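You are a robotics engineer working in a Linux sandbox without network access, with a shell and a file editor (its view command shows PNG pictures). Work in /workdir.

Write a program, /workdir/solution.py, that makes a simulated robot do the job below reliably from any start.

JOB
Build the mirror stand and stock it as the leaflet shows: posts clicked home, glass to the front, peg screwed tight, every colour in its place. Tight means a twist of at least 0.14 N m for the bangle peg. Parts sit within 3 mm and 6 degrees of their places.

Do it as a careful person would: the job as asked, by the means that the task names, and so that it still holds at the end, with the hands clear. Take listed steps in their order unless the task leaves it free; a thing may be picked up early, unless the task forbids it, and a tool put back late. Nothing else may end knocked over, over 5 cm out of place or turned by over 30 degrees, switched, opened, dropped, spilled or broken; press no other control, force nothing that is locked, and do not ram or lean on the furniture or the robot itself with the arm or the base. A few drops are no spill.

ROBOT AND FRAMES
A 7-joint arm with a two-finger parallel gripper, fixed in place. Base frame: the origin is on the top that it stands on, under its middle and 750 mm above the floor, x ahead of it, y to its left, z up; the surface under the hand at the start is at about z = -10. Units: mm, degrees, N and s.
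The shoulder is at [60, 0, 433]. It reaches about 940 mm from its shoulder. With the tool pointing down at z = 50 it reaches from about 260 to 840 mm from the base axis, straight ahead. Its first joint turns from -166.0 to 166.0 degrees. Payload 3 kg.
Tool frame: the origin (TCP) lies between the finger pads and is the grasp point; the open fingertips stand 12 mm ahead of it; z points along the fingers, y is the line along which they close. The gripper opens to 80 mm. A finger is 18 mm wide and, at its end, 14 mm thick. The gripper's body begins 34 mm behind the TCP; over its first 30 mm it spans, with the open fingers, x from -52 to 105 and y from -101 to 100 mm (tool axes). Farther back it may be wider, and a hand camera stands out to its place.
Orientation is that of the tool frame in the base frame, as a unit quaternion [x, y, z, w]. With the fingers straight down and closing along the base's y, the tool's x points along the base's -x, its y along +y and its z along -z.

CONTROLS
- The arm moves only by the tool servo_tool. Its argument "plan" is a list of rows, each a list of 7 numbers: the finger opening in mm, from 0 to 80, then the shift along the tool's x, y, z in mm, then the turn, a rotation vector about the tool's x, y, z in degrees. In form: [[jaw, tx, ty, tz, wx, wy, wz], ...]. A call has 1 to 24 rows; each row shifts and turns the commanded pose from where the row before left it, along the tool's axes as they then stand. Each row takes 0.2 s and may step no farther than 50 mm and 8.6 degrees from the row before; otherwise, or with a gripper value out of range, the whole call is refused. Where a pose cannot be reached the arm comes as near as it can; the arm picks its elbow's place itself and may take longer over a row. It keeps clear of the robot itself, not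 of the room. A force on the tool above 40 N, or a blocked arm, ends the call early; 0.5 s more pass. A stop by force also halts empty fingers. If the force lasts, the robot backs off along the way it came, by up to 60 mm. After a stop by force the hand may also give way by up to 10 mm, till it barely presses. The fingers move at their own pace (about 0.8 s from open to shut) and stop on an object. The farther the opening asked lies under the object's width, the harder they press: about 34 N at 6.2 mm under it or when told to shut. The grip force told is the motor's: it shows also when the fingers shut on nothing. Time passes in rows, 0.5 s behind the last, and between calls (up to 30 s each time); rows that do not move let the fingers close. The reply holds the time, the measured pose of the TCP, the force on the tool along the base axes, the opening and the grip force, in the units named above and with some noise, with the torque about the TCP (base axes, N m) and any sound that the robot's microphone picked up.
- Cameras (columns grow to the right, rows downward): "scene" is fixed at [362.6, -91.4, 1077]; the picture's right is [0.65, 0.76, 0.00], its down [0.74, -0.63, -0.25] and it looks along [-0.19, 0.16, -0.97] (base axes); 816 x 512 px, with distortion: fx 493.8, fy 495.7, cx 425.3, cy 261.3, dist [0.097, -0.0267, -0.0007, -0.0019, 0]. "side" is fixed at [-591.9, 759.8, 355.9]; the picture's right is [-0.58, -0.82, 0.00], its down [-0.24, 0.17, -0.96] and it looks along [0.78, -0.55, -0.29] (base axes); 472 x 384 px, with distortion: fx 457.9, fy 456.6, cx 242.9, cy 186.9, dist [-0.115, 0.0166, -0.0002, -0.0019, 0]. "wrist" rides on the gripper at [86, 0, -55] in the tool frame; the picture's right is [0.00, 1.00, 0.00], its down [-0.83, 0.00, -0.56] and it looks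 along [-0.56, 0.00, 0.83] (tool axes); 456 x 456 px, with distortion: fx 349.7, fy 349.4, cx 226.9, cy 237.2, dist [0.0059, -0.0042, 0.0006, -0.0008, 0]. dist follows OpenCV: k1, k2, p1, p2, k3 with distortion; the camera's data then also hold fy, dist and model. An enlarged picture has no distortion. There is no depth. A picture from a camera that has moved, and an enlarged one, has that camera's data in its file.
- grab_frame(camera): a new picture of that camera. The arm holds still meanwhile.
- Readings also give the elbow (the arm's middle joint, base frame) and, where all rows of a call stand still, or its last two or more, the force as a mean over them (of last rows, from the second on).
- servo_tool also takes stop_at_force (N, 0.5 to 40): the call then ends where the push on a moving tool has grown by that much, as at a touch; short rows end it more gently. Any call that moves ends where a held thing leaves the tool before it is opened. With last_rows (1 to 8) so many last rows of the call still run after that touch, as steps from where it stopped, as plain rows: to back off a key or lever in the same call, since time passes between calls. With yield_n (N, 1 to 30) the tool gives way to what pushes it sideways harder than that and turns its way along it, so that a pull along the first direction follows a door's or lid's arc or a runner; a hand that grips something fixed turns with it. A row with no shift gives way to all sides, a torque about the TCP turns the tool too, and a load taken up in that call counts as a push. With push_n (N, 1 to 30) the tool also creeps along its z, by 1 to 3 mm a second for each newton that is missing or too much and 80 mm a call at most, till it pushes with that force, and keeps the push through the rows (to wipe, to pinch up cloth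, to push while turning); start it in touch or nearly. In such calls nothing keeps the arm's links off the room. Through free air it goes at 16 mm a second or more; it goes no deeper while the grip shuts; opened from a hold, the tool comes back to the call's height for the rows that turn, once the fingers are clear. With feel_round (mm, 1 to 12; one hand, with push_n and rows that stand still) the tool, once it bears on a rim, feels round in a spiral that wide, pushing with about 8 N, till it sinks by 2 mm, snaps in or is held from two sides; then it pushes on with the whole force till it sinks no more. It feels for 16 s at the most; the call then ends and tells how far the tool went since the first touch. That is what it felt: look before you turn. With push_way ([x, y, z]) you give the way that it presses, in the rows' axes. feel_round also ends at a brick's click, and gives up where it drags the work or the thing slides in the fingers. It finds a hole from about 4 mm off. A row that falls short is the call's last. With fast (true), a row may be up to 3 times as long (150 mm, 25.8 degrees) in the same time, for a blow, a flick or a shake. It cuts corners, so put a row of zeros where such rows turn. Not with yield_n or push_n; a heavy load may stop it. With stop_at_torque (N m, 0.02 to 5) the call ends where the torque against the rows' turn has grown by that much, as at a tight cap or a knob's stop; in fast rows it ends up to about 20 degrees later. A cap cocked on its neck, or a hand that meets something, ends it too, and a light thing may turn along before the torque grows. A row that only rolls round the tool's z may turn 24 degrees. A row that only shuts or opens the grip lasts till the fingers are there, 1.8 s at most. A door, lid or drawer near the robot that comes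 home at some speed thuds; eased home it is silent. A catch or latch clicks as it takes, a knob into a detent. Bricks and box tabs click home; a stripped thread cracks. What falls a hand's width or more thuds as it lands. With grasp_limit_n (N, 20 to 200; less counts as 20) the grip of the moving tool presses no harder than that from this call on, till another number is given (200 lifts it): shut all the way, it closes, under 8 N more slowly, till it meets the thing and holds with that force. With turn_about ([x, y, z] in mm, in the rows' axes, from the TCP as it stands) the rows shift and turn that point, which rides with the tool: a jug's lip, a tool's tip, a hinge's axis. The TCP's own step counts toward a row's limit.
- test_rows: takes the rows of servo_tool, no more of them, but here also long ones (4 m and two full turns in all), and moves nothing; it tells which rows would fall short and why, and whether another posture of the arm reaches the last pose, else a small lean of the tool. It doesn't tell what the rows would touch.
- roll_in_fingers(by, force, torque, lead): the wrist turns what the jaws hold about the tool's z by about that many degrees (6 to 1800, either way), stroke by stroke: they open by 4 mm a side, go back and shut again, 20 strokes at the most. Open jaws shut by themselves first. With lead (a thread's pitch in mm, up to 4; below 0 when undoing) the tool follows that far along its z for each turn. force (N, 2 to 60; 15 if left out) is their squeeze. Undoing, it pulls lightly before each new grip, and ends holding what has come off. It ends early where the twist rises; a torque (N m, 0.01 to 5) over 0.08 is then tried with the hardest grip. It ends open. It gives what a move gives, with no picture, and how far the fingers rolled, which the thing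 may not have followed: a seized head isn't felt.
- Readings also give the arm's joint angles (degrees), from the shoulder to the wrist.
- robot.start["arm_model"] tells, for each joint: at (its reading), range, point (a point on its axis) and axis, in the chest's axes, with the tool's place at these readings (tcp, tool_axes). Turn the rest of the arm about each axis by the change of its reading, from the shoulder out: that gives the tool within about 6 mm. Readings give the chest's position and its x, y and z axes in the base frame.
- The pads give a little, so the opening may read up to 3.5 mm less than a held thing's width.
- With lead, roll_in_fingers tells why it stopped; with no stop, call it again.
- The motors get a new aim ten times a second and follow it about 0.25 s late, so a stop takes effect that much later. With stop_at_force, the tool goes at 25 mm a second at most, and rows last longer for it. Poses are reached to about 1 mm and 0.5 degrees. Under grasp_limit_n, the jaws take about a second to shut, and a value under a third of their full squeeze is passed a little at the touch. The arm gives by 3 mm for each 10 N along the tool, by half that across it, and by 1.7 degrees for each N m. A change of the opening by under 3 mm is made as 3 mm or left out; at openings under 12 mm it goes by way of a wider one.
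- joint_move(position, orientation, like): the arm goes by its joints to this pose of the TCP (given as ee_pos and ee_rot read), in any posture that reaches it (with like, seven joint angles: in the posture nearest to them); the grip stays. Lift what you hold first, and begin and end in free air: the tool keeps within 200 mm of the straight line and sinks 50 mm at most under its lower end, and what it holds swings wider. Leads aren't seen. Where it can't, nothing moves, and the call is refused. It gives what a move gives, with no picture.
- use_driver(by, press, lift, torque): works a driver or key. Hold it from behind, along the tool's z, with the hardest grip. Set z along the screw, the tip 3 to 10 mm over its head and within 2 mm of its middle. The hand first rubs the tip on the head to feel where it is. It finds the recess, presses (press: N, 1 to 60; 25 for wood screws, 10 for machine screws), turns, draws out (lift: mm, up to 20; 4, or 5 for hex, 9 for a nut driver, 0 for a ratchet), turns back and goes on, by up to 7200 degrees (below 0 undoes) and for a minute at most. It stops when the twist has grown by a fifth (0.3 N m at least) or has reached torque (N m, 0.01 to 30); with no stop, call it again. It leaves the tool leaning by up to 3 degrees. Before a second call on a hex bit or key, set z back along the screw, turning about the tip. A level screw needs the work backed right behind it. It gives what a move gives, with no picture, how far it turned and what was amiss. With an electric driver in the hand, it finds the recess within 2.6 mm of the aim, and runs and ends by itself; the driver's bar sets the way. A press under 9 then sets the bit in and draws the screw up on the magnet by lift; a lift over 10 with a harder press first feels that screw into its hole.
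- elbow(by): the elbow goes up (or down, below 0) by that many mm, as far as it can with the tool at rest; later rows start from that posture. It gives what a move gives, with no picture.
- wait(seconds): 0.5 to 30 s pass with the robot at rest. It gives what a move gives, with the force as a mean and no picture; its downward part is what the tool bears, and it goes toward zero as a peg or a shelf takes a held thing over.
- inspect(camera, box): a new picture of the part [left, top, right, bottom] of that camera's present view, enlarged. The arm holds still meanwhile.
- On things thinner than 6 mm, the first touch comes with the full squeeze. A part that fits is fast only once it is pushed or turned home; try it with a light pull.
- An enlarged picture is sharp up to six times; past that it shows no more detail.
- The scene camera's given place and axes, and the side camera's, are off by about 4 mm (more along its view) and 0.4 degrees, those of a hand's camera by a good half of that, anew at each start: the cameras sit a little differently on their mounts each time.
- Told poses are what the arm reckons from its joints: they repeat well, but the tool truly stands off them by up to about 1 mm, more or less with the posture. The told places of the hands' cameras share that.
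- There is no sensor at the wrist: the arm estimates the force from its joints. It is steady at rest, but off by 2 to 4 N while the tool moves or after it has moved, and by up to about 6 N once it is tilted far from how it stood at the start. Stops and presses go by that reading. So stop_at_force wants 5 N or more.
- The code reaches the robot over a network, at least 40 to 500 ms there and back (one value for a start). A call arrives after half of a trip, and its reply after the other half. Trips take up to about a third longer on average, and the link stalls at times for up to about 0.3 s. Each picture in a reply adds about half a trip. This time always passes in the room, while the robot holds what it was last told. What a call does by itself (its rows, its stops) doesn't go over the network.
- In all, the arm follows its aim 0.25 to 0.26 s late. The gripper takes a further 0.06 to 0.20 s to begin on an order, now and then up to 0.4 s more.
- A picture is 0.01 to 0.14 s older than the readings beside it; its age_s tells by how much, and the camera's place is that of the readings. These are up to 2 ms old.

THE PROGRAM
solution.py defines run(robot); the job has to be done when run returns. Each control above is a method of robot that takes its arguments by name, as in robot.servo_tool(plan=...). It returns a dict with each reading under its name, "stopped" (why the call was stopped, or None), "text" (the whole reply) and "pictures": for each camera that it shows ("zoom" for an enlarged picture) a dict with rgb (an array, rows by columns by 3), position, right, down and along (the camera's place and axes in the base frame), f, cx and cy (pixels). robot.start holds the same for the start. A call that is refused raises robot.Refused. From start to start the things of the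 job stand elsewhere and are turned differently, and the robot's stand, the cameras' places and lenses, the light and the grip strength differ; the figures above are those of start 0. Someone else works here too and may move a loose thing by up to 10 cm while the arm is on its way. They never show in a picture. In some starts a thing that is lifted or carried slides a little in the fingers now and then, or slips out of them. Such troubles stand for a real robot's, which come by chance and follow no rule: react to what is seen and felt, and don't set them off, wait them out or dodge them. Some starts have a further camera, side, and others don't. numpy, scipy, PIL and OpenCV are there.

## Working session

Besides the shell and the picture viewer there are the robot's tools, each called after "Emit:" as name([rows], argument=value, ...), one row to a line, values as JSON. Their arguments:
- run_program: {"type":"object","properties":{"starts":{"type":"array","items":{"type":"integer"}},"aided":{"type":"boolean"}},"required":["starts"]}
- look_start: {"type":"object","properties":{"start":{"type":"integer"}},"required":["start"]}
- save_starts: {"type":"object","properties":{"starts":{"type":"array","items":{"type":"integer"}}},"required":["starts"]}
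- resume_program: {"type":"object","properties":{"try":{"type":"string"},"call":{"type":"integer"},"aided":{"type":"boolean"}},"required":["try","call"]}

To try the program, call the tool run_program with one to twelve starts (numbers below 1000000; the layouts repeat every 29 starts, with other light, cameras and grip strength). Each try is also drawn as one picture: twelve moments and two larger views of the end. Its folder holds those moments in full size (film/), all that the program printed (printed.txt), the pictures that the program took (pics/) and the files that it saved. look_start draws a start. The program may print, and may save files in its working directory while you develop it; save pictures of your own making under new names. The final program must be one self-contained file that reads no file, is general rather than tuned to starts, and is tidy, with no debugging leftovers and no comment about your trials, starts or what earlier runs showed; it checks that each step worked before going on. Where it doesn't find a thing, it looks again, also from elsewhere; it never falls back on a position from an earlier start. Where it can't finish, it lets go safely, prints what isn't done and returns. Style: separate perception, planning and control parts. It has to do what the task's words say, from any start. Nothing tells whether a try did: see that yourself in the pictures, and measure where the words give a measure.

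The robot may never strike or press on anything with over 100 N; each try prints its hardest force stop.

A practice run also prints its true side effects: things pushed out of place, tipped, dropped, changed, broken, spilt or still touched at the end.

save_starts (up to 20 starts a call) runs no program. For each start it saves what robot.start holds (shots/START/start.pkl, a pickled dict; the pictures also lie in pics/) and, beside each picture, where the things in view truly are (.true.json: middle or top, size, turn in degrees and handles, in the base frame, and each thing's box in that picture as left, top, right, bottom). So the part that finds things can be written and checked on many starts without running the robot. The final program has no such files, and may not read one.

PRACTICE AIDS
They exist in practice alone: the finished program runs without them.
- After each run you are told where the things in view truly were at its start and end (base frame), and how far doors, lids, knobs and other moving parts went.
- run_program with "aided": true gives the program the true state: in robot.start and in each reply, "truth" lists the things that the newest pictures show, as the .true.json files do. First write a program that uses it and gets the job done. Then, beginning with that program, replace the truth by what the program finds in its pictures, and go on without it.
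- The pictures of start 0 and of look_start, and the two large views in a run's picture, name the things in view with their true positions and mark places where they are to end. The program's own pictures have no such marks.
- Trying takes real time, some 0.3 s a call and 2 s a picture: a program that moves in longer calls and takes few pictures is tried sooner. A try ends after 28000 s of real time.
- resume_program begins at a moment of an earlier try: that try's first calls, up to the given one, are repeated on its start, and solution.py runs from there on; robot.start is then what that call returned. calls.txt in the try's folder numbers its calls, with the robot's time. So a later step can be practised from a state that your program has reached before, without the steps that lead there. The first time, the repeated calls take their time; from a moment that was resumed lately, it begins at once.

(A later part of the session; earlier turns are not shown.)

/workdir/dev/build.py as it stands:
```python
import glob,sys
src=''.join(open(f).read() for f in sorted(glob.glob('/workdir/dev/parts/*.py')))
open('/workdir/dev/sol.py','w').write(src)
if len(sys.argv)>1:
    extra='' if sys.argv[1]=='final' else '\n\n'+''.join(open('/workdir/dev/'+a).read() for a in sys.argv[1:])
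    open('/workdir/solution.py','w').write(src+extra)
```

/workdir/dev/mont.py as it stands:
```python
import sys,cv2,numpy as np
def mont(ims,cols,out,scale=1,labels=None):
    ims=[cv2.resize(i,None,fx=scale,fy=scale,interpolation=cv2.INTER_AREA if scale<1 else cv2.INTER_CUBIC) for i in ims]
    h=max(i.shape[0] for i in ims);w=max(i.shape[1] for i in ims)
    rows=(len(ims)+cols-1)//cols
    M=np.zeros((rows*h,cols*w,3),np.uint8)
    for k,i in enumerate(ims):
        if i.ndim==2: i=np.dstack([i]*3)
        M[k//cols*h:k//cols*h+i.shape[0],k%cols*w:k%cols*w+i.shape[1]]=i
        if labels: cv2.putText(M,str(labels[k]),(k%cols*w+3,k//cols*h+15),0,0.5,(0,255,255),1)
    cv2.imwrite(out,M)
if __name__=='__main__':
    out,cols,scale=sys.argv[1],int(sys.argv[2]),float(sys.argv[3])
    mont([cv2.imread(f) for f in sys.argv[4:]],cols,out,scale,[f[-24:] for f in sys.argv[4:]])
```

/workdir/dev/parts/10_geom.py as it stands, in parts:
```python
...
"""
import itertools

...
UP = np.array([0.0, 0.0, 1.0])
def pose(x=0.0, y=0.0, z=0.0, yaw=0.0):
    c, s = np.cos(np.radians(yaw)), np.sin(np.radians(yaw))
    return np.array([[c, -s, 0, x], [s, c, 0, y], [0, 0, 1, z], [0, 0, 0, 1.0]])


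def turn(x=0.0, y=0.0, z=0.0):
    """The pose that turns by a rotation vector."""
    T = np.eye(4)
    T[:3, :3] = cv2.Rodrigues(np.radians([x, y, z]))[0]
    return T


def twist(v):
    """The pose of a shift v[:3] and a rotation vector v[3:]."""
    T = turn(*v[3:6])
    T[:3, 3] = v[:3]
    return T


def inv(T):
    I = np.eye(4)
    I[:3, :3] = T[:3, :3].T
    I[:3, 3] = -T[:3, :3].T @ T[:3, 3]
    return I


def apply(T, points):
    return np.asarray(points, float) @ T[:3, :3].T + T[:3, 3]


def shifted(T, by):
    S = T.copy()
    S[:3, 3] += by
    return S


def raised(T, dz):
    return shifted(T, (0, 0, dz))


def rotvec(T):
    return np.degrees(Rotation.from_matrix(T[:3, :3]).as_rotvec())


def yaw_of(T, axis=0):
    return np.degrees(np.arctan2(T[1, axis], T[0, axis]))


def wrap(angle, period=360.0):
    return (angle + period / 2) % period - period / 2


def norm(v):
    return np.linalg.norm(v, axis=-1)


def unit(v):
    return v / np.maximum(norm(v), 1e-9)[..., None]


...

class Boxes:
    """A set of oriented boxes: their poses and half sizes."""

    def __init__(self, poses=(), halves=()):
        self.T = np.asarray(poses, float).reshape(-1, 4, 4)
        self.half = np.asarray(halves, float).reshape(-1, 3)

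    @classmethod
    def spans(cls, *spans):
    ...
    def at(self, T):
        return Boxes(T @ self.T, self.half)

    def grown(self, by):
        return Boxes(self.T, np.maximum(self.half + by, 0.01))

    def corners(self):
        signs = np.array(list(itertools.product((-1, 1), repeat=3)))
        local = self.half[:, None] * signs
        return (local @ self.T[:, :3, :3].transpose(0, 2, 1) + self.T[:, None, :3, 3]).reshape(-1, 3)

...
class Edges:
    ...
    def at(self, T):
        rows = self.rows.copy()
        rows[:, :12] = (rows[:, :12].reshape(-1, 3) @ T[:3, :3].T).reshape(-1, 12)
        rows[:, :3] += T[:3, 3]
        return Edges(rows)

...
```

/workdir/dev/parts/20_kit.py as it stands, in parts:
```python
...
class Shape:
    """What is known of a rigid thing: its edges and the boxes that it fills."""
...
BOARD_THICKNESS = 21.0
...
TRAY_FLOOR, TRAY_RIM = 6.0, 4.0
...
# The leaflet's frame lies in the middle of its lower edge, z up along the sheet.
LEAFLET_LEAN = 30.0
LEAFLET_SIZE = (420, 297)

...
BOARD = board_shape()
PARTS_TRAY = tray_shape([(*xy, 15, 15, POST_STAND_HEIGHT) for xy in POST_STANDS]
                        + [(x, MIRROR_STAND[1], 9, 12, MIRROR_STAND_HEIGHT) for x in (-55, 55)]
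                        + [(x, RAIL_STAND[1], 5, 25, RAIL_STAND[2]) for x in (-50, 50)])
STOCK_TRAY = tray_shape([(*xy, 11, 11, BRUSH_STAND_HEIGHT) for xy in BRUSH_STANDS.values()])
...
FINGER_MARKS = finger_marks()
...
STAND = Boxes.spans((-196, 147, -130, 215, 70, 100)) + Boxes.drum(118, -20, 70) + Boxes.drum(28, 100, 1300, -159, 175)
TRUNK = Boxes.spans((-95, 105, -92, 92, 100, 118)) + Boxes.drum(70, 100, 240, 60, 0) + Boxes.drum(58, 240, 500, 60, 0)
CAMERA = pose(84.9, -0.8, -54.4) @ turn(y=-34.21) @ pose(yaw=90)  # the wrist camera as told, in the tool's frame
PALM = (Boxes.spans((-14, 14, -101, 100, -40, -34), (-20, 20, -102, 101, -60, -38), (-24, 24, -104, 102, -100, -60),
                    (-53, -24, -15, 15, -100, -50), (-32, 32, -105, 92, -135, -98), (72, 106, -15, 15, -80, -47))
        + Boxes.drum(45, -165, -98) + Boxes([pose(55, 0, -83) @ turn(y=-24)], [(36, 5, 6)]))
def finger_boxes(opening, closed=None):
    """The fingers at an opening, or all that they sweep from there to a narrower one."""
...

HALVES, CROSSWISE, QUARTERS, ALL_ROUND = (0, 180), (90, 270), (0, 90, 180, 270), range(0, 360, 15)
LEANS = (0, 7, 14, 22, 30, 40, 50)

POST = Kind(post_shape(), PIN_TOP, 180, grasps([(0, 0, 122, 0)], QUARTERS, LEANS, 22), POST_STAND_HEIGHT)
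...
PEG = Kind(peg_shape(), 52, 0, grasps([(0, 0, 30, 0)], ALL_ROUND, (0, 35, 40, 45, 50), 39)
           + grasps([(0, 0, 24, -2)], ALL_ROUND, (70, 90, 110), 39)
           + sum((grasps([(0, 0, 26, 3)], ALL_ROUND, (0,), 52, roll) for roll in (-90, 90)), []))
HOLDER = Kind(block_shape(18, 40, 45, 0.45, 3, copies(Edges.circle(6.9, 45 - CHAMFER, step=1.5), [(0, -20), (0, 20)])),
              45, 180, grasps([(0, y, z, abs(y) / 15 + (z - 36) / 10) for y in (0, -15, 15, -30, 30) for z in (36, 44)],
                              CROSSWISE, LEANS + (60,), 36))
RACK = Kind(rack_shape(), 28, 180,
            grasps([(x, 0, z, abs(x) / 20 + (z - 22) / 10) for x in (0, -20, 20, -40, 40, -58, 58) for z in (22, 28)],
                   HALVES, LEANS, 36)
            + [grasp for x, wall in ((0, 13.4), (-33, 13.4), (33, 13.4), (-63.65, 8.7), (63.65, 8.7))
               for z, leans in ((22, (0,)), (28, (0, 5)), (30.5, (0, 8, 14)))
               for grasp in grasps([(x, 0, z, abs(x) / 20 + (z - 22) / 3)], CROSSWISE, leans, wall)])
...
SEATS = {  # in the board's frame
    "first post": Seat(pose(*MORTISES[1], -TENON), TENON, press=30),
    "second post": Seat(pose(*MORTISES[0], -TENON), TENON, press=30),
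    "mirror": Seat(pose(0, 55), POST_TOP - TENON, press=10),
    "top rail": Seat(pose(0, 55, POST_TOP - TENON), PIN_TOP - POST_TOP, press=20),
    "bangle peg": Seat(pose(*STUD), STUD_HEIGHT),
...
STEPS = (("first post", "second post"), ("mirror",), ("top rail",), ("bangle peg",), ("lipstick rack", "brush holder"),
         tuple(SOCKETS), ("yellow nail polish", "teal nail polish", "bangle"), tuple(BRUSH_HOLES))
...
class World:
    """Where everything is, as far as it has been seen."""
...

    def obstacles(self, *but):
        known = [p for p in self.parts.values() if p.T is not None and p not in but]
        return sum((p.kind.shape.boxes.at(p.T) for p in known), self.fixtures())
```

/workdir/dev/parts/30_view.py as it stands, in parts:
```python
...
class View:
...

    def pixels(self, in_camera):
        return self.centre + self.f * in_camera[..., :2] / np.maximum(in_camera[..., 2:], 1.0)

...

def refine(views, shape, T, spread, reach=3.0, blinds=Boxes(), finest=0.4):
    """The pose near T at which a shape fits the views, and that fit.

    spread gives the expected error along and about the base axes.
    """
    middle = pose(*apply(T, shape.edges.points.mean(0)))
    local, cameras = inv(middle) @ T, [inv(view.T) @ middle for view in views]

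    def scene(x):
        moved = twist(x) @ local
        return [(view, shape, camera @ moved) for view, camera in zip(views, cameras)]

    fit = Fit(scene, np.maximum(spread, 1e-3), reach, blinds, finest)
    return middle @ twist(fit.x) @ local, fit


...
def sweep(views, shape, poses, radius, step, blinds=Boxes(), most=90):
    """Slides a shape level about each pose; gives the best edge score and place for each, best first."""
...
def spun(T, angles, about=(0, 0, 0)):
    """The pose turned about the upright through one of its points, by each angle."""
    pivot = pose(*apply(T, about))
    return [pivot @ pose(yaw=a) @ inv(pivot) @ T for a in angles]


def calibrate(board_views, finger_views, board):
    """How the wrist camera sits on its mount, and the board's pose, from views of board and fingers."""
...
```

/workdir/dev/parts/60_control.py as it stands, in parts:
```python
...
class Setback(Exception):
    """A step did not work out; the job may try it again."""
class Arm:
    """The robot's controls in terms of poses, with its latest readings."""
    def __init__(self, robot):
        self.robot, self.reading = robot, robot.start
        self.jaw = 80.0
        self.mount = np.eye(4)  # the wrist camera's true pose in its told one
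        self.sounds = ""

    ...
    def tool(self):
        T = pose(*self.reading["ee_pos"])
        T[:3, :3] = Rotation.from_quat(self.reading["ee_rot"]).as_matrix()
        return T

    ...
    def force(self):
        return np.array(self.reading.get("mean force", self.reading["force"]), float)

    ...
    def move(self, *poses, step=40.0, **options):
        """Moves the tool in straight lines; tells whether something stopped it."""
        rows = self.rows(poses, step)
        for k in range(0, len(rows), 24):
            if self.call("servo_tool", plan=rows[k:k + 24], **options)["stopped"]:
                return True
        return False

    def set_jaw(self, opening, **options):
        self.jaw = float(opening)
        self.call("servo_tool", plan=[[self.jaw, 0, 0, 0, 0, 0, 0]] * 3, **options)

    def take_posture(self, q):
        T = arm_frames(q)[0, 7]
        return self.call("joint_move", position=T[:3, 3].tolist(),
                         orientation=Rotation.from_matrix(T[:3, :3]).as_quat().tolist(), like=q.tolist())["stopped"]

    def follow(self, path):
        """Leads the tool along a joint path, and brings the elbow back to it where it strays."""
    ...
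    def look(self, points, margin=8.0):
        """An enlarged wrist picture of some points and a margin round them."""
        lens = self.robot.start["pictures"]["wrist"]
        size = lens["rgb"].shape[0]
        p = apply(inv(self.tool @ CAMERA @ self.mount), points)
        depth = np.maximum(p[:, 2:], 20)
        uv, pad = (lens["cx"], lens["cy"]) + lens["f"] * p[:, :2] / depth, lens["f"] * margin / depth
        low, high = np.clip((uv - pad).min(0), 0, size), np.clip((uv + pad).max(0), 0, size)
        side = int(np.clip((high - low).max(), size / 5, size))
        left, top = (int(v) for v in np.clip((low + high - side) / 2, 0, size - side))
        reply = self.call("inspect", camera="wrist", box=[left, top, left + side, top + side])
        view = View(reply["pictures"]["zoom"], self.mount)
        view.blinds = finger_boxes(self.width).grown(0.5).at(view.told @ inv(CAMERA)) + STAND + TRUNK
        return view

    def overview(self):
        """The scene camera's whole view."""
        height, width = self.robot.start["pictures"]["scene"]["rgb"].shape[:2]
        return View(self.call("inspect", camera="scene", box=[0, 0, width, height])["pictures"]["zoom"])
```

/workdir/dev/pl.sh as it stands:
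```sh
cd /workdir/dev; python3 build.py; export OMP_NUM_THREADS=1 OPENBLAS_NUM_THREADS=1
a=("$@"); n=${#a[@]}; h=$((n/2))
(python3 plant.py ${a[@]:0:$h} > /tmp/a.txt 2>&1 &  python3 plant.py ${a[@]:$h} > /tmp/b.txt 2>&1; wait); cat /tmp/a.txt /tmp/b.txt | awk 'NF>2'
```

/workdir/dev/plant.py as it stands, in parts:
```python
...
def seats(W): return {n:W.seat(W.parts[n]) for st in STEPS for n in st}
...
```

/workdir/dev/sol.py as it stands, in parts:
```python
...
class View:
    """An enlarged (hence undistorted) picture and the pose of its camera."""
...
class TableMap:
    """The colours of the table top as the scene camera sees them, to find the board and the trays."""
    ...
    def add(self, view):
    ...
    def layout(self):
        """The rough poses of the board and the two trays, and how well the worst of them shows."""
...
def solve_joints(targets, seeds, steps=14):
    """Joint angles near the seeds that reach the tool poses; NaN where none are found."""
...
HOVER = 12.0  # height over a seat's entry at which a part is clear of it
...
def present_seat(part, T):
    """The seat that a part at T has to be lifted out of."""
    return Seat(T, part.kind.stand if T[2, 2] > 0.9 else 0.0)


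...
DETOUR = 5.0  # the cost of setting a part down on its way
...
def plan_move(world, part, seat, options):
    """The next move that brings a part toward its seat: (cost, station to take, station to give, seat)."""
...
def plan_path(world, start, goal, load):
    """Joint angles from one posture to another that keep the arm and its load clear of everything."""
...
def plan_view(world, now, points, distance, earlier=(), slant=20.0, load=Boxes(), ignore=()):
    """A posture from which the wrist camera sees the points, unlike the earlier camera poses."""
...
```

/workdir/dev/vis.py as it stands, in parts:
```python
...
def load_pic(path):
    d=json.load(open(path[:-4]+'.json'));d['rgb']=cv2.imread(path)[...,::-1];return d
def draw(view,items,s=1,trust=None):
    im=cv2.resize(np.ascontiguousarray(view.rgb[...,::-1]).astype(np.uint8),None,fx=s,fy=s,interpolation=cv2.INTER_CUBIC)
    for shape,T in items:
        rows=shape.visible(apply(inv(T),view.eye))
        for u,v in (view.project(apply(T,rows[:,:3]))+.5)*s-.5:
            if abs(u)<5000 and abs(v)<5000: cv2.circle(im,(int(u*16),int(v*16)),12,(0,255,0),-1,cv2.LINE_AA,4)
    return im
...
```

```bash
cd /workdir/dev && python3 - <<'E'
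p='/workdir/dev/parts/30_view.py';s=open(p).read()
s=s.replace('''    def pixels(self, in_camera):''','''    def in_frame(self, frame):
        """The same picture, with places reckoned in another frame."""
        view = copy.copy(self)
        view.T, view.blinds = inv(frame) @ self.T, self.blinds.at(inv(frame))
        return view

    def pixels(self, in_camera):''')
s+='''

def fit_in_hand(view, kind, held):
    """A held part's pose in the tool's frame and how well it shows there; it may have slid between the pads."""
    pads = turn(x=-90)  # the frame in which the pads are level
    views = [view.in_frame(view.told @ inv(CAMERA) @ pads)]
    T = inv(pads) @ held
    best, fit = refine(views, kind.shape, T, (0.7, 0.5, 0.3, 0.4, 0.4, 0.7), 3.0, about=(0, 0, 0))
    score = fit.score
    guesses = sweep(views, kind.shape, [pose(yaw=a) @ T for a in np.arange(-24, 25, 1.5)], 15, 1.5)
    for _, guess in guesses[:3]:
        slid_to, fit = refine(views, kind.shape, guess, (2, 2, 0.3, 0.4, 0.4, 2), 3.0, about=(0, 0, 0))
        if fit.score > score + 0.06:
            best, score = slid_to, fit.score - 0.05
    return pads @ best, score
'''
s=s.replace('''def refine(views, shape, T, spread, reach=3.0, blinds=Boxes(), finest=0.4):''','''def refine(views, shape, T, spread, reach=3.0, blinds=Boxes(), finest=0.4, about=None):''')
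s=s.replace('''    spread gives the expected error along and about the base axes.
    """
    middle = pose(*apply(T, shape.edges.points.mean(0)))''','''    spread gives the expected error along the base axes and about them, at a point or the shape's middle.
    """
    middle = pose(*(apply(T, shape.edges.points.mean(0)) if about is None else about))''')
open(p,'w').write(s)
p='/workdir/dev/parts/10_geom.py';s=open(p).read()
s=s.replace("import itertools","import copy\nimport itertools")
s=s.replace('''class Boxes:''','''def apart(A, B):
    """The distance and the angle between two poses."""
    return norm(A[:3, 3] - B[:3, 3]), norm(rotvec(inv(A) @ B))


class Boxes:''')
open(p,'w').write(s)
p='/workdir/dev/parts/20_kit.py';s=open(p).read()
s=s.replace('''

HALVES, CROSS''','''
    def aligned(self, T, like):
        """Of the poses that look the same as T, the one nearest to another."""
        D = inv(T) @ like
        yaw = np.degrees(np.arctan2(D[1, 0] - D[0, 1], D[0, 0] + D[1, 1]))
        return T @ pose(yaw=yaw if self.round else yaw - wrap(yaw, self.turns.step))

    def misfit(self, T, wanted):
        """How far a part's middle is from where it is wanted, and by what angle it is off."""
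        middle = pose(*self.middle)
        return apart(T @ middle, self.aligned(wanted, T) @ middle)


HALVES, CROSS''')
s=s.replace('''    def obstacles(self, *but):''','''    def assembly(self):
        """The shape of the board with what is fixed on it."""
        fixed = [(p.kind.shape, SEATS[p.name].T) for p in self.parts.values() if p.placed and p.kind in (POST, RACK, HOLDER)]
        return Shape(sum((shape.edges.at(T) for shape, T in fixed), BOARD.edges),
                     sum((shape.boxes.at(T) for shape, T in fixed), BOARD.boxes))

    def obstacles(self, *but):''')
open(p,'w').write(s)
E
cat > parts/62_eyes.py <<'E'


class Scout:
    """Moves the arm about in free air and keeps the world up to date with what the cameras show."""

    def __init__(self, arm, world):
        self.arm, self.world = arm, world
        self.load = Boxes()  # what the hand holds, in the tool's frame
        self.views = []

    def travel(self, q):
        hand = PALM + finger_boxes(max(self.arm.jaw, self.arm.width))
        path = plan_path(self.world, self.arm.joints, q, hand + self.load)
        if path is None:
            raise Setback("there is no free way for the arm")
        self.arm.follow(path)

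    def look_round(self, points, distance, count, margin, slant=25.0, ignore=()):
        """Pictures of some points from several sides."""
        views = []
        for _ in range(count):
            q = plan_view(self.world, self.arm.joints, points, distance, [v.T for v in views], slant, self.load, ignore)
            if q is not None:
                self.travel(q)
                views.append(self.arm.look(points, margin))
        if not views:
            raise Setback("there is no place to look from")
        return views

    def find_layout(self):
        """Finds board and trays in the scene camera, with the arm held up to one side and the other."""
        arm, world = self.arm, self.world
        arm.move(raised(arm.tool, max(0.0, 400 - arm.tool[2, 3])))
        table = TableMap()
        side = np.sign(arm.tool[1, 3]) or 1
        for k, heading in enumerate((95, -95, 0, -45, 45)):
            arm.take_posture(np.array([side * heading, -25, 0, 140, 0, 65, 0.0]))
            table.add(arm.overview())
            if k:
                (world.board, world.parts_tray, world.stock_tray), shown = table.layout()
                world.leaflet = world.board @ LEAFLET_PLACE
                if shown > 0.45:
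                    return
        raise Setback("the board and the trays are not to be seen")

    def measure_board(self):
        """Finds the board exactly, and with it how the wrist camera sits on the hand."""
        arm, world = self.arm, self.world
        fingers = [arm.look(apply(arm.tool, [(0, side * 45, 2)]), 22) for side in (-1, 1)]
        points = apply(world.board, [(x, y, 0) for x in (-170, 0, 170) for y in (-75, 0, 75)])
        views = self.look_round(points, 300, 5, 25)
        arm.mount, world.board, score = calibrate(views, fingers, world.board)
        for view in views:
            view.T = view.told @ arm.mount
        log('calib', score, arm.mount[:3, 3], rotvec(arm.mount), world.board[:3, 3], yaw_of(world.board))
        if score < 0.5:
            raise Setback("the board does not show clearly")
        world.leaflet = world.board @ LEAFLET_PLACE
        for tray in (world.parts_tray, world.stock_tray):
            tray[2, 3] = world.table + TRAY_FLOOR
        return views

    def measure_tray(self, tray, shape):
        points = apply(tray, [(x, y, 30) for x in (-110, 0, 110) for y in (-130, 0, 130)])
        views = self.look_round(points, 400, 3, 150, 20)
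        self.views += views
        guess = sweep(views, shape, spun(tray, np.arange(-12, 13, 1.5)), 66, 6)[0][1]
        tray, fit = refine(views, shape, guess, (5, 5, 0, 0, 0, 2), 8, finest=0.8)
        log('tray', fit.score, tray[:3, 3], yaw_of(tray))
        return tray

    def survey(self):
        world = self.world
        self.find_layout()
        self.views = self.measure_board()
        world.stock_tray = self.measure_tray(world.stock_tray, STOCK_TRAY)
        world.parts_tray = self.measure_tray(world.parts_tray, PARTS_TRAY)
        self.find_parts()

    def check(self, part, spread=(2, 2, 0.5, 0.2, 0.2, 2), reach=5.0):
        """Looks at a part from where the hand is; gives its pose, or None if it is not there."""
        view = self.arm.look(part.kind.shape.boxes.at(part.T).corners())
        blinds = self.world.obstacles(part).grown(-0.5)
        T, fit = refine([view], part.kind.shape, part.T, spread, reach, blinds)
        log('check', part.name, fit.score, fit.share, fit.x)
        keep('check', view=view, name=part.name, T=T, T0=part.T, blinds=blinds)
        return T if fit.score > 0.35 else None
E
cat > parts/64_hand.py <<'E'


class Fitter:
    """Takes parts and fits them into their seats."""

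    def __init__(self, arm, world, scout):
        self.arm, self.world, self.scout = arm, world, scout
        self.part = self.held = None  # the part in the hand and its pose in the tool's frame

    def hold(self, part, held):
        self.part, self.held = part, held
        self.scout.load = Boxes() if part is None else part.kind.shape.boxes.at(held)

    def travel_to(self, tool, station):
        q = solve_joints(tool[None], station.q)[0]
        if np.isnan(q).any():
            raise Setback("the arm does not reach there")
        self.scout.travel(q)

    def check_grip(self, width):
        if self.arm.width < width - 4.5:
            name = self.part.name
            self.hold(None, None)
            raise Setback(f"the {name} is not in the hand")

    def pick(self, part, take):
        arm = self.arm
        arm.jaw = take.opening
        self.travel_to(take.clear, take)
        planned, part.T = part.T, self.scout.check(part)
        if part.T is None:
            raise Setback(f"the {part.name} is not where it was")
        goal = part.kind.aligned(part.T, planned) @ take.grasp.T
        if max(np.divide(apart(goal, take.tool), (3, 4))) > 1:
            raise Setback(f"the {part.name} has shifted")
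        way = unit(take.clear[:3, 3] - take.tool[:3, 3])
        blocked = any(arm.move(shifted(goal, way * d), stop_at_force=9) for d in (30, 18, 6, 0))
        log('at grasp', blocked, (inv(goal) @ arm.tool)[:3, 3], rotvec(inv(goal) @ arm.tool))
        if blocked and apart(arm.tool, goal)[0] > 2:
            arm.move(take.clear)
            part.T = None
            raise Setback(f"the fingers met something on their way to the {part.name}")
        arm.set_jaw(0)
        log('grip', arm.width, take.grasp.width, arm.reading['grip_force'], arm.force)
        if not -4.5 < arm.width - take.grasp.width < 3:
            arm.set_jaw(take.opening)
            arm.move(take.clear)
            part.T = None
            raise Setback(f"the fingers did not close on the {part.name}")
        miss = inv(arm.tool) @ goal
        self.hold(part, twist([miss[0, 3], 0, miss[2, 3], 0, rotvec(miss)[1], 0]) @ inv(take.grasp.T))
        rise, part.T = present_seat(part, part.T).entry + HOVER, None
        arm.move(raised(arm.tool, rise), step=10)
        self.check_grip(take.grasp.width)

    def look_at_held(self):
        kind = self.part.kind
        view = self.arm.look(kind.shape.boxes.at(self.arm.tool @ self.held).corners(), 14)
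        held, score = fit_in_hand(view, kind, self.held)
        D = held @ inv(self.held)
        log('held', score, D[:3, 3], rotvec(D))
        keep('held', view=view, name=self.part.name, T=held, T0=self.held)
        self.hold(self.part, held)

    def look_at_seat(self, seat):
        """The seat's pose as it shows from here."""
        world = self.world
        if norm(seat.T[:3, 3] - world.seat(self.part).T[:3, 3]) > 1:
            return seat.T
        foot = self.part.kind.shape.boxes.corners() * (1, 1, 0) + UP * seat.entry
        view = self.arm.look(apply(seat.T, foot), 45)
        shape = world.assembly()
        loose = [p for p in world.parts.values() if p.placed and p.kind not in (POST, RACK, HOLDER)]
        blinds = sum((p.kind.shape.boxes.at(p.T) for p in loose), self.scout.load.at(self.arm.tool)).grown(1.0)
        board, fit = refine([view], shape, world.board, (0.6, 0.6, 0.3, 0, 0, 0.1), 2.5, blinds, about=seat.T[:3, 3])
        log('seat', fit.score, len(fit.trust), fit.x)
        keep('seat', view=view, name=self.part.name, T=board, T0=world.board, blinds=blinds, shape=shape)
        return board @ inv(world.board) @ seat.T

    def lower(self, goal, entry, height):
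        """Lowers the tool onto its goal, set right on the way; gives how far above the goal it ends."""
        arm = self.arm
        for above in (entry + 6, entry + 3):
            if arm.tool[2, 3] > goal[2, 3] + above + 1:
                arm.move(raised(goal, above), stop_at_force=10)
        log('above', arm.tool[:3, 3] - goal[:3, 3], rotvec(arm.tool @ inv(goal)), arm.force)
        stopped = arm.move(raised(goal, max(height, entry - 6)), step=1.2, stop_at_force=6)
        log('enter', stopped, arm.tool[:3, 3] - goal[:3, 3], arm.force)
        if not stopped and height < entry - 6:
            if height < entry - 14:
                stopped = arm.move(raised(goal, height + 5), step=4, stop_at_force=10)
            stopped = stopped or arm.move(raised(goal, height), step=1.2, stop_at_force=6)
            log('down', stopped, arm.tool[:3, 3] - goal[:3, 3], arm.force)
        return arm.tool[2, 3] - goal[2, 3]

    def insert(self, goal, seat, height):
        """Brings the held part into its seat, trying round the aim where it lands on the rim."""
        ring = [pose(yaw=a)[:3, 0] * r for r in (1.2, 2.4) for a in (0, 180, 60, 240, 120, 300)]
        for offset in [np.zeros(3)] + ring:
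            aim = shifted(goal, offset)
            if self.lower(aim, seat.entry, height) < max(height + 1.5, seat.entry - 4):
                return
            self.arm.move(raised(aim, seat.entry + 5), step=5)
        raise Setback(f"the {self.part.name} does not go into its place")

    def press(self, force):
        self.arm.move(raised(self.arm.tool, -5 - 0.35 * force), step=0.8, stop_at_force=max(5.0, force - max(0, self.arm.force[2])))

    def put(self, give, seat):
        arm, part = self.arm, self.part
        self.travel_to(raised(give.tool, seat.entry + HOVER - give.height), give)
        self.check_grip(give.grasp.width)
        self.look_at_held()
        target = part.kind.aligned(self.look_at_seat(seat), arm.tool @ self.held)
        goal = target @ inv(self.held)
        if part.kind is PEG and seat.entry:
            self.screw(goal)
        else:
            self.insert(goal, seat, give.height)
            if seat.press:
                self.press(seat.press)
                log('pressed', arm.tool[:3, 3] - goal[:3, 3], arm.force, arm.sounds)
            if arm.force[2] > 4:
                arm.move(raised(arm.tool, 0.25 * arm.force[2]))
                log('eased', arm.tool[:3, 3] - goal[:3, 3], arm.force)
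            arm.set_jaw(give.opening)
        self.hold(None, None)
        part.T = target
        arm.move(shifted(arm.tool, give.clear[:3, 3] - give.tool[:3, 3]), step=12)
        part.T = self.scout.check(part, (1, 1, 3, 1.5, 1.5, 1.5))

    def screw(self, goal):
        raise Setback('no screwing yet')
E
cat > parts/70_job.py <<'E'


# ======================================================================= the job


class Job:
    def __init__(self, robot):
        self.arm, self.world = Arm(robot), World()
        self.scout = Scout(self.arm, self.world)
        self.fitter = Fitter(self.arm, self.world, self.scout)

    def next_move(self, parts):
        """Of a step's open parts, the first that is easy to move, else the least hard."""
        plans = []
        for part in parts:
            if part.T is None:
                self.scout.search(part)
            options = [g for g in part.kind.grasps if part.kind is not PEG or g.lean < 1]
            plans.append((*plan_move(self.world, part, self.world.seat(part), options), part))
            if plans[-1][0] < DETOUR + 1:
                break
        return min(plans, key=lambda plan: plan[0])[1:]

    def work_on(self, parts):
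        take, give, seat, part = self.next_move(parts)
        if take is None:
            raise Setback(f"there is no way to move the {part.name}")
        log('==', part.name, take.cost, give.cost, 'lean', take.grasp.lean, take.grasp.T[:3, 3], 'h', give.height, take.q, give.q)
        self.fitter.pick(part, take)
        self.fitter.put(give, seat)
        if part.T is not None:
            off, angle = part.kind.misfit(part.T, self.world.seat(part).T)
            part.placed = off < 2.5 and angle < 5
            log('placed', part.name, part.placed, off, angle)

    def do_step(self, names):
        for _ in range(4 + 3 * len(names)):
            parts = [self.world.parts[name] for name in names if not self.world.parts[name].placed]
            if not parts:
                return
            mark(self)
            try:
                self.work_on(parts)
            except Setback as setback:
                print("Setback:", setback)
                self.recover()
        raise Setback("a step does not work out")

    def recover(self):
        if self.fitter.part is not None:
            raise Setback("holding")

    def do(self):
        if self.world.board is None:
            self.scout.survey()
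        for names in STEPS:
            self.do_step(names)
E
cat > dev.py <<'E'
# ---- dev only
import pickle,time,os,sys,json
np.set_printoptions(precision=2,suppress=True,linewidth=200)
CFG=json.load(open('/workdir/dev/cfg.json'))
KEPT=[];STATE={'n':0,'truth':[]};T0=time.time()
def log(*a): print(f"[{STATE['n']}]",*[round(float(x),2) if isinstance(x,(float,np.floating)) else x for x in a])
def plain(o):
    if isinstance(o,View): return dict(_v=1,told=o.told,T=o.T,f=o.f,centre=o.centre,png=cv2.imencode('.png',o.rgb.astype(np.uint8))[1],blinds=plain(o.blinds))
    if isinstance(o,Boxes): return dict(_b=1,T=o.T,half=o.half)
    if isinstance(o,Shape): return dict(_s=1,rows=o.edges.rows,boxes=plain(o.boxes))
    if isinstance(o,World): return dict(_w=1,f={k:v for k,v in o.__dict__.items() if k!='parts'},p={n:{k:v for k,v in p.__dict__.items() if k!='kind'} for n,p in o.parts.items()})
    if isinstance(o,(list,tuple)): return [plain(x) for x in o]
    return copy.deepcopy(o)
def keep(tag,**k):
    with open('kept.pkl','ab') as f: pickle.dump(dict(tag=tag,n=STATE['n'],truth=STATE['truth'],**{a:plain(b) for a,b in k.items()}),f)
def mark(job):
    log('MARK',round(time.time()-T0),'s');keep('mark',world=job.world,mount=job.arm.mount,jaw=job.arm.jaw)
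_call=Arm.call
def call(self,control,**k):
    STATE['n']+=1
    try: r=_call(self,control,**k)
    except Setback: STATE['n']-=1;raise
    if r.get('truth'): STATE['truth']=r['truth']
    extra={a:b for a,b in r.items() if a not in ('stopped','text','clock','ee_pos','ee_rot','force','mean force','torque','grip_width','grip_force','joint angles','elbow','truth','pictures','chest position','chest axes')}
    if extra or (r['stopped'] and 'as much as' not in r['stopped']): log('  <',control,r['stopped'],extra)
    return r
Arm.call=call
def truth_pose(t,kind):
    c=t['centre'];lying=t['tilt']>30
    if not lying: return pose(*c,t['yaw'])@pose(z=-kind.height/2)
    y=t['yaw']-(90 if 'brush' in t['name'] else 0)
    return pose(*c,y)@turn(y=t['tilt'])@pose(z=-kind.height/2)
if CFG.get('aided'):
    def find_parts(self,only=None):
        W=self.world
        if only is None: keep('survey',views=self.views,world=W)
        self.arm.overview();tr=list(STATE['truth'])
        tr+=[t for t in SEEN.values() if not any(t['name']==u['name'] for u in tr)]
        keep('truth',all=tr)
        for t in tr:
            n=t['name']
            if 'post' in n:
                if norm(apply(inv(W.board),t['centre'])[:2])<130: continue
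                n='first post' if apply(inv(W.parts_tray),t['centre'])[0]>-30 else 'second post'
            p=W.parts[n]
            if only in (None,p):
                p.T=truth_pose(t,p.kind)
                for z in (0,6,14):
                    if t['tilt']<2 and abs(p.T[2,3]-W.table-z)<2.9: log(n,'dz',p.T[2,3]-W.table-z);p.T[2,3]=W.table+z
    SEEN={}
    _look=Arm.look
    def look(self,*a):
        v=_look(self,*a);SEEN.update({(t['name'],str(t['centre']) if 'post' in t['name'] else ''):t for t in STATE['truth']});return v
    Arm.look=look
    Scout.find_parts=find_parts;Scout.search=find_parts
if 'run' in globals(): _run=run
else: _run=lambda robot: Job(robot).do()
_init=Job.__init__
def init(self,robot):
    _init(self,robot);STATE['job']=self
    if CFG.get('resume'):
        path,n=CFG['resume'];STATE['n']=n
        f=open(f'/workdir/runs/{path}/kept.pkl','rb')
        while True:
            d=pickle.load(f)
            if d['tag']=='mark' and d['n']==n: break
        self.world.__dict__.update(d['world']['f'])
        for k,v in d['world']['p'].items(): self.world.parts[k].__dict__.update(v)
        self.arm.mount,self.arm.jaw=d['mount'],d['jaw']
        import glob
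        self.arm.lenses={c:json.load(open(f'/workdir/runs/{CFG.get("first",path)}/pics/000_{c}.json'))|{'rgb':cv2.imread(f'/workdir/runs/{CFG.get("first",path)}/pics/000_{c}.png')} for c in ('wrist','scene')}
        Scout.survey=lambda self:None
Job.__init__=init
def run(robot):
    try: _run(robot)
    except Setback as e: print('ENDED',e)
    job=STATE['job'];mark(job)
    if job.world.board is not None: np.save('board.npy',job.world.board)
    print('\n'.join([' '*79]*22));print('open:',[n for n,p in job.world.parts.items() if not p.placed],round(time.time()-T0),'s')
E
python3 - <<'E'
p='/workdir/dev/parts/20_kit.py';s=open(p).read()
s=s.replace("LEAFLET_LEAN = 30.0\n","LEAFLET_PLACE = pose(0, 172, -BOARD_THICKNESS) @ turn(x=-30)  # about, in the board's frame\n")
open(p,'w').write(s)
p='/workdir/dev/parts/60_control.py';s=open(p).read()
s=s.replace('self.robot.start["pictures"][','self.lenses[').replace("        self.jaw = 80.0\n","        self.lenses = robot.start[\"pictures\"]\n        self.jaw = 80.0\n")
open(p,'w').write(s)
E
echo '{"aided":1}' > cfg.json; python3 build.py dev.py
```

```text
(no output)
```

Emit:
run_program(starts=[16], aided=true)

```text
start 16: the program ran to its end; ended at 44 s after 23 calls; force stops 0; side effects: none; picture: runs/009_start16/film.png
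truly, at the start (base frame, mm): mirror middle [344.0, 345.0, 65.0], turned -90.0 degrees; top rail middle [159.0, 343.0, 17.0], turned -90.0 degrees; bangle middle [400.0, -374.0, 11.0], turned -87.0 degrees; lipstick rack middle [218.0, -289.0, 17.0], turned -87.0 degrees; brush holder middle [247.0, -398.0, 25.0], turned -87.0 degrees; red lipstick middle [296.0, -353.0, 39.0], turned -98.0 degrees; pink lipstick middle [279.0, -318.0, 39.0], turned 174.0 degrees; orange lipstick middle [334.0, -358.0, 39.0], turned -87.0 degrees; purple lipstick middle [390.0, -447.0, 33.0], turned 113.0 degrees; teal nail polish middle [338.0, -238.0, 36.0], turned -87.0 degrees; yellow nail polish middle [292.0, -224.0, 36.0], turned -75.0 degrees; black powder brush middle [403.0, -234.0, 64.0], turned -87.0 degrees; white blusher brush middle [406.0, -289.0, 64.0], turned -87.0 degrees; grooved post middle [244.0, 404.0, 77.0], turned -90.0 degrees; grooved post middle [244.0, 344.0, 77.0], turned -90.0 degrees; bangle peg middle [245.0, 274.0, 29.0], turned 90.0 degrees
truly, at the end (base frame, mm): mirror middle [344.0, 345.0, 65.0], turned -90.0 degrees; top rail middle [159.0, 343.0, 17.0], turned -90.0 degrees; bangle middle [400.0, -374.0, 11.0], turned -87.0 degrees; lipstick rack middle [218.0, -289.0, 17.0], turned -87.0 degrees; brush holder middle [247.0, -398.0, 25.0], turned -87.0 degrees; red lipstick middle [296.0, -353.0, 39.0], turned -98.0 degrees; pink lipstick middle [279.0, -318.0, 39.0], turned 174.0 degrees; orange lipstick middle [334.0, -358.0, 39.0], turned -87.0 degrees; purple lipstick middle [390.0, -447.0, 33.0], turned 113.0 degrees; teal nail polish middle [338.0, -238.0, 36.0], turned -87.0 degrees; yellow nail polish middle [292.0, -224.0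, 36.0], turned -75.0 degrees; black powder brush middle [403.0, -234.0, 64.0], turned -87.0 degrees; white blusher brush middle [406.0, -289.0, 64.0], turned -87.0 degrees; grooved post middle [244.0, 404.0, 77.0], turned -90.0 degrees; grooved post middle [244.0, 344.0, 77.0], turned -90.0 degrees; bangle peg middle [245.0, 274.0, 29.0], turned 90.0 degrees

[20]   < servo_tool None {"joints allow a turn about the tool's z of": [130.0, -220.0]}
[21]   < inspect None {'1.02 times; it has an f, cx and cy of its own': ''}
[22]   < servo_tool None {"joints allow a turn about the tool's z of": [40.0, -330.0]}
[23]   < inspect None {'1.23 times; it has an f, cx and cy of its own': ''}
[23] calib 0.5 [1.08 2.   6.12] [ 0.45  0.07 -1.01] [321.88  -1.61  10.21] -86.3
ENDED the board does not show clearly
[23] MARK 36 s
                                                                               
                                                                               
                                                                               
                                                                               
                                                                               
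                                                                               
                                                                               
                                                                               
                                                                               
                                                                               
                                                                               
                                                                               
                                                                               
                                                                               
                                                                               
                                                                               
                                                                               
                                                                               
                                                                               
                                                                               
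                                                                               
                                                                               
open: ['first post', 'second post', 'mirror', 'top rail', 'bangle peg', 'brush holder', 'lipstick rack', 'red lipstick', 'pink lipstick', 'orange lipstick', 'purple lipstick', 'teal nail polish', 'yellow nail polish', 'bangle', 'black powder brush', 'white blusher brush'] 36 s
```

```bash
cd /workdir; d=$(ls -d runs/* | tail -1); echo $d; grep -v '^ *$' $d/printed.txt | cut -c1-220 | head -120
```

```text
runs/009_start16
[1]   < servo_tool None {"joints allow a turn about the tool's z of": [210.0, -170.0]}
[3]   < inspect None {'1.03 times; it has an f, cx and cy of its own': ''}
[5]   < inspect None {'1.03 times; it has an f, cx and cy of its own': ''}
[6]   < inspect None {'2.91 times; it has an f, cx and cy of its own': ''}
[7]   < inspect None {'2.90 times; it has an f, cx and cy of its own': ''}
[8]   < servo_tool None {"joints allow a turn about the tool's z of": [130.0, -240.0]}
[9]   < servo_tool None {"joints allow a turn about the tool's z of": [130.0, -190.0]}
[11]   < inspect None {'1.00 times; it has an f, cx and cy of its own': ''}
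[12]   < servo_tool None {"joints allow a turn about the tool's z of": [270.0, -60.0]}
[14]   < inspect None {'1.19 times; it has an f, cx and cy of its own': ''}
[15]   < servo_tool None {"joints allow a turn about the tool's z of": [310.0, -20.0]}
[16]   < inspect None {'1.00 times; it has an f, cx and cy of its own': ''}
[17]   < servo_tool None {"joints allow a turn about the tool's z of": [250.0, -120.0]}
[18]   < servo_tool None {"joints allow a turn about the tool's z of": [180.0, -190.0]}
[20]   < servo_tool None {"joints allow a turn about the tool's z of": [130.0, -220.0]}
[21]   < inspect None {'1.02 times; it has an f, cx and cy of its own': ''}
[22]   < servo_tool None {"joints allow a turn about the tool's z of": [40.0, -330.0]}
[23]   < inspect None {'1.23 times; it has an f, cx and cy of its own': ''}
[23] calib 0.5 [1.08 2.   6.12] [ 0.45  0.07 -1.01] [321.88  -1.61  10.21] -86.3
ENDED the board does not show clearly
[23] MARK 36 s
open: ['first post', 'second post', 'mirror', 'top rail', 'bangle peg', 'brush holder', 'lipstick rack', 'red lipstick', 'pink lipstick', 'orange lipstick', 'purple lipstick', 'teal nail polish', 'yellow nail polish', 'b
```

```bash
cd /workdir/dev && sed -i "s/if a not in ('stopped'/if 'joints allow' not in a and 'times; it' not in a and a not in ('stopped'/; s/print('\\\\n'.join(\[' '\*79\]\*22))/print(' '*2600)/" dev.py && cat > t5.py <<'E'
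from vis import *
fs=sorted(glob.glob('../runs/009_start16/pics/*zoom.png'));V=[View(load_pic(f)) for f in fs]
m=TableMap();m.add(V[0]);m.add(V[1]);(B,A,S),sh=m.layout();print(B[:3,3],yaw_of(B),sh)
for v in V[2:]: v.blinds=finger_boxes(80).grown(.5).at(v.told@inv(CAMERA))+STAND+TRUNK
mount,board,sc=calibrate(V[4:],V[2:4],B);print(sc,mount[:3,3],rotvec(mount),board[:3,3])
ims=[]
for v in V[2:]: v.T=v.told@mount
ims=[draw(v,[(FINGER_MARKS,v.told@inv(CAMERA))]) for v in V[2:4]]+[draw(v,[(BOARD,board)]) for v in V[4:]]
mont(ims,4,'v/a.png')
E
python3 t5.py
```

```text
[315. -10.  16.] -86.0 0.80400527
0.4973260463435509 [1.08155758 1.99621762 6.11708272] [ 0.45321099  0.07238783 -1.01430755] [321.87853607  -1.61105156  10.21419482]
```

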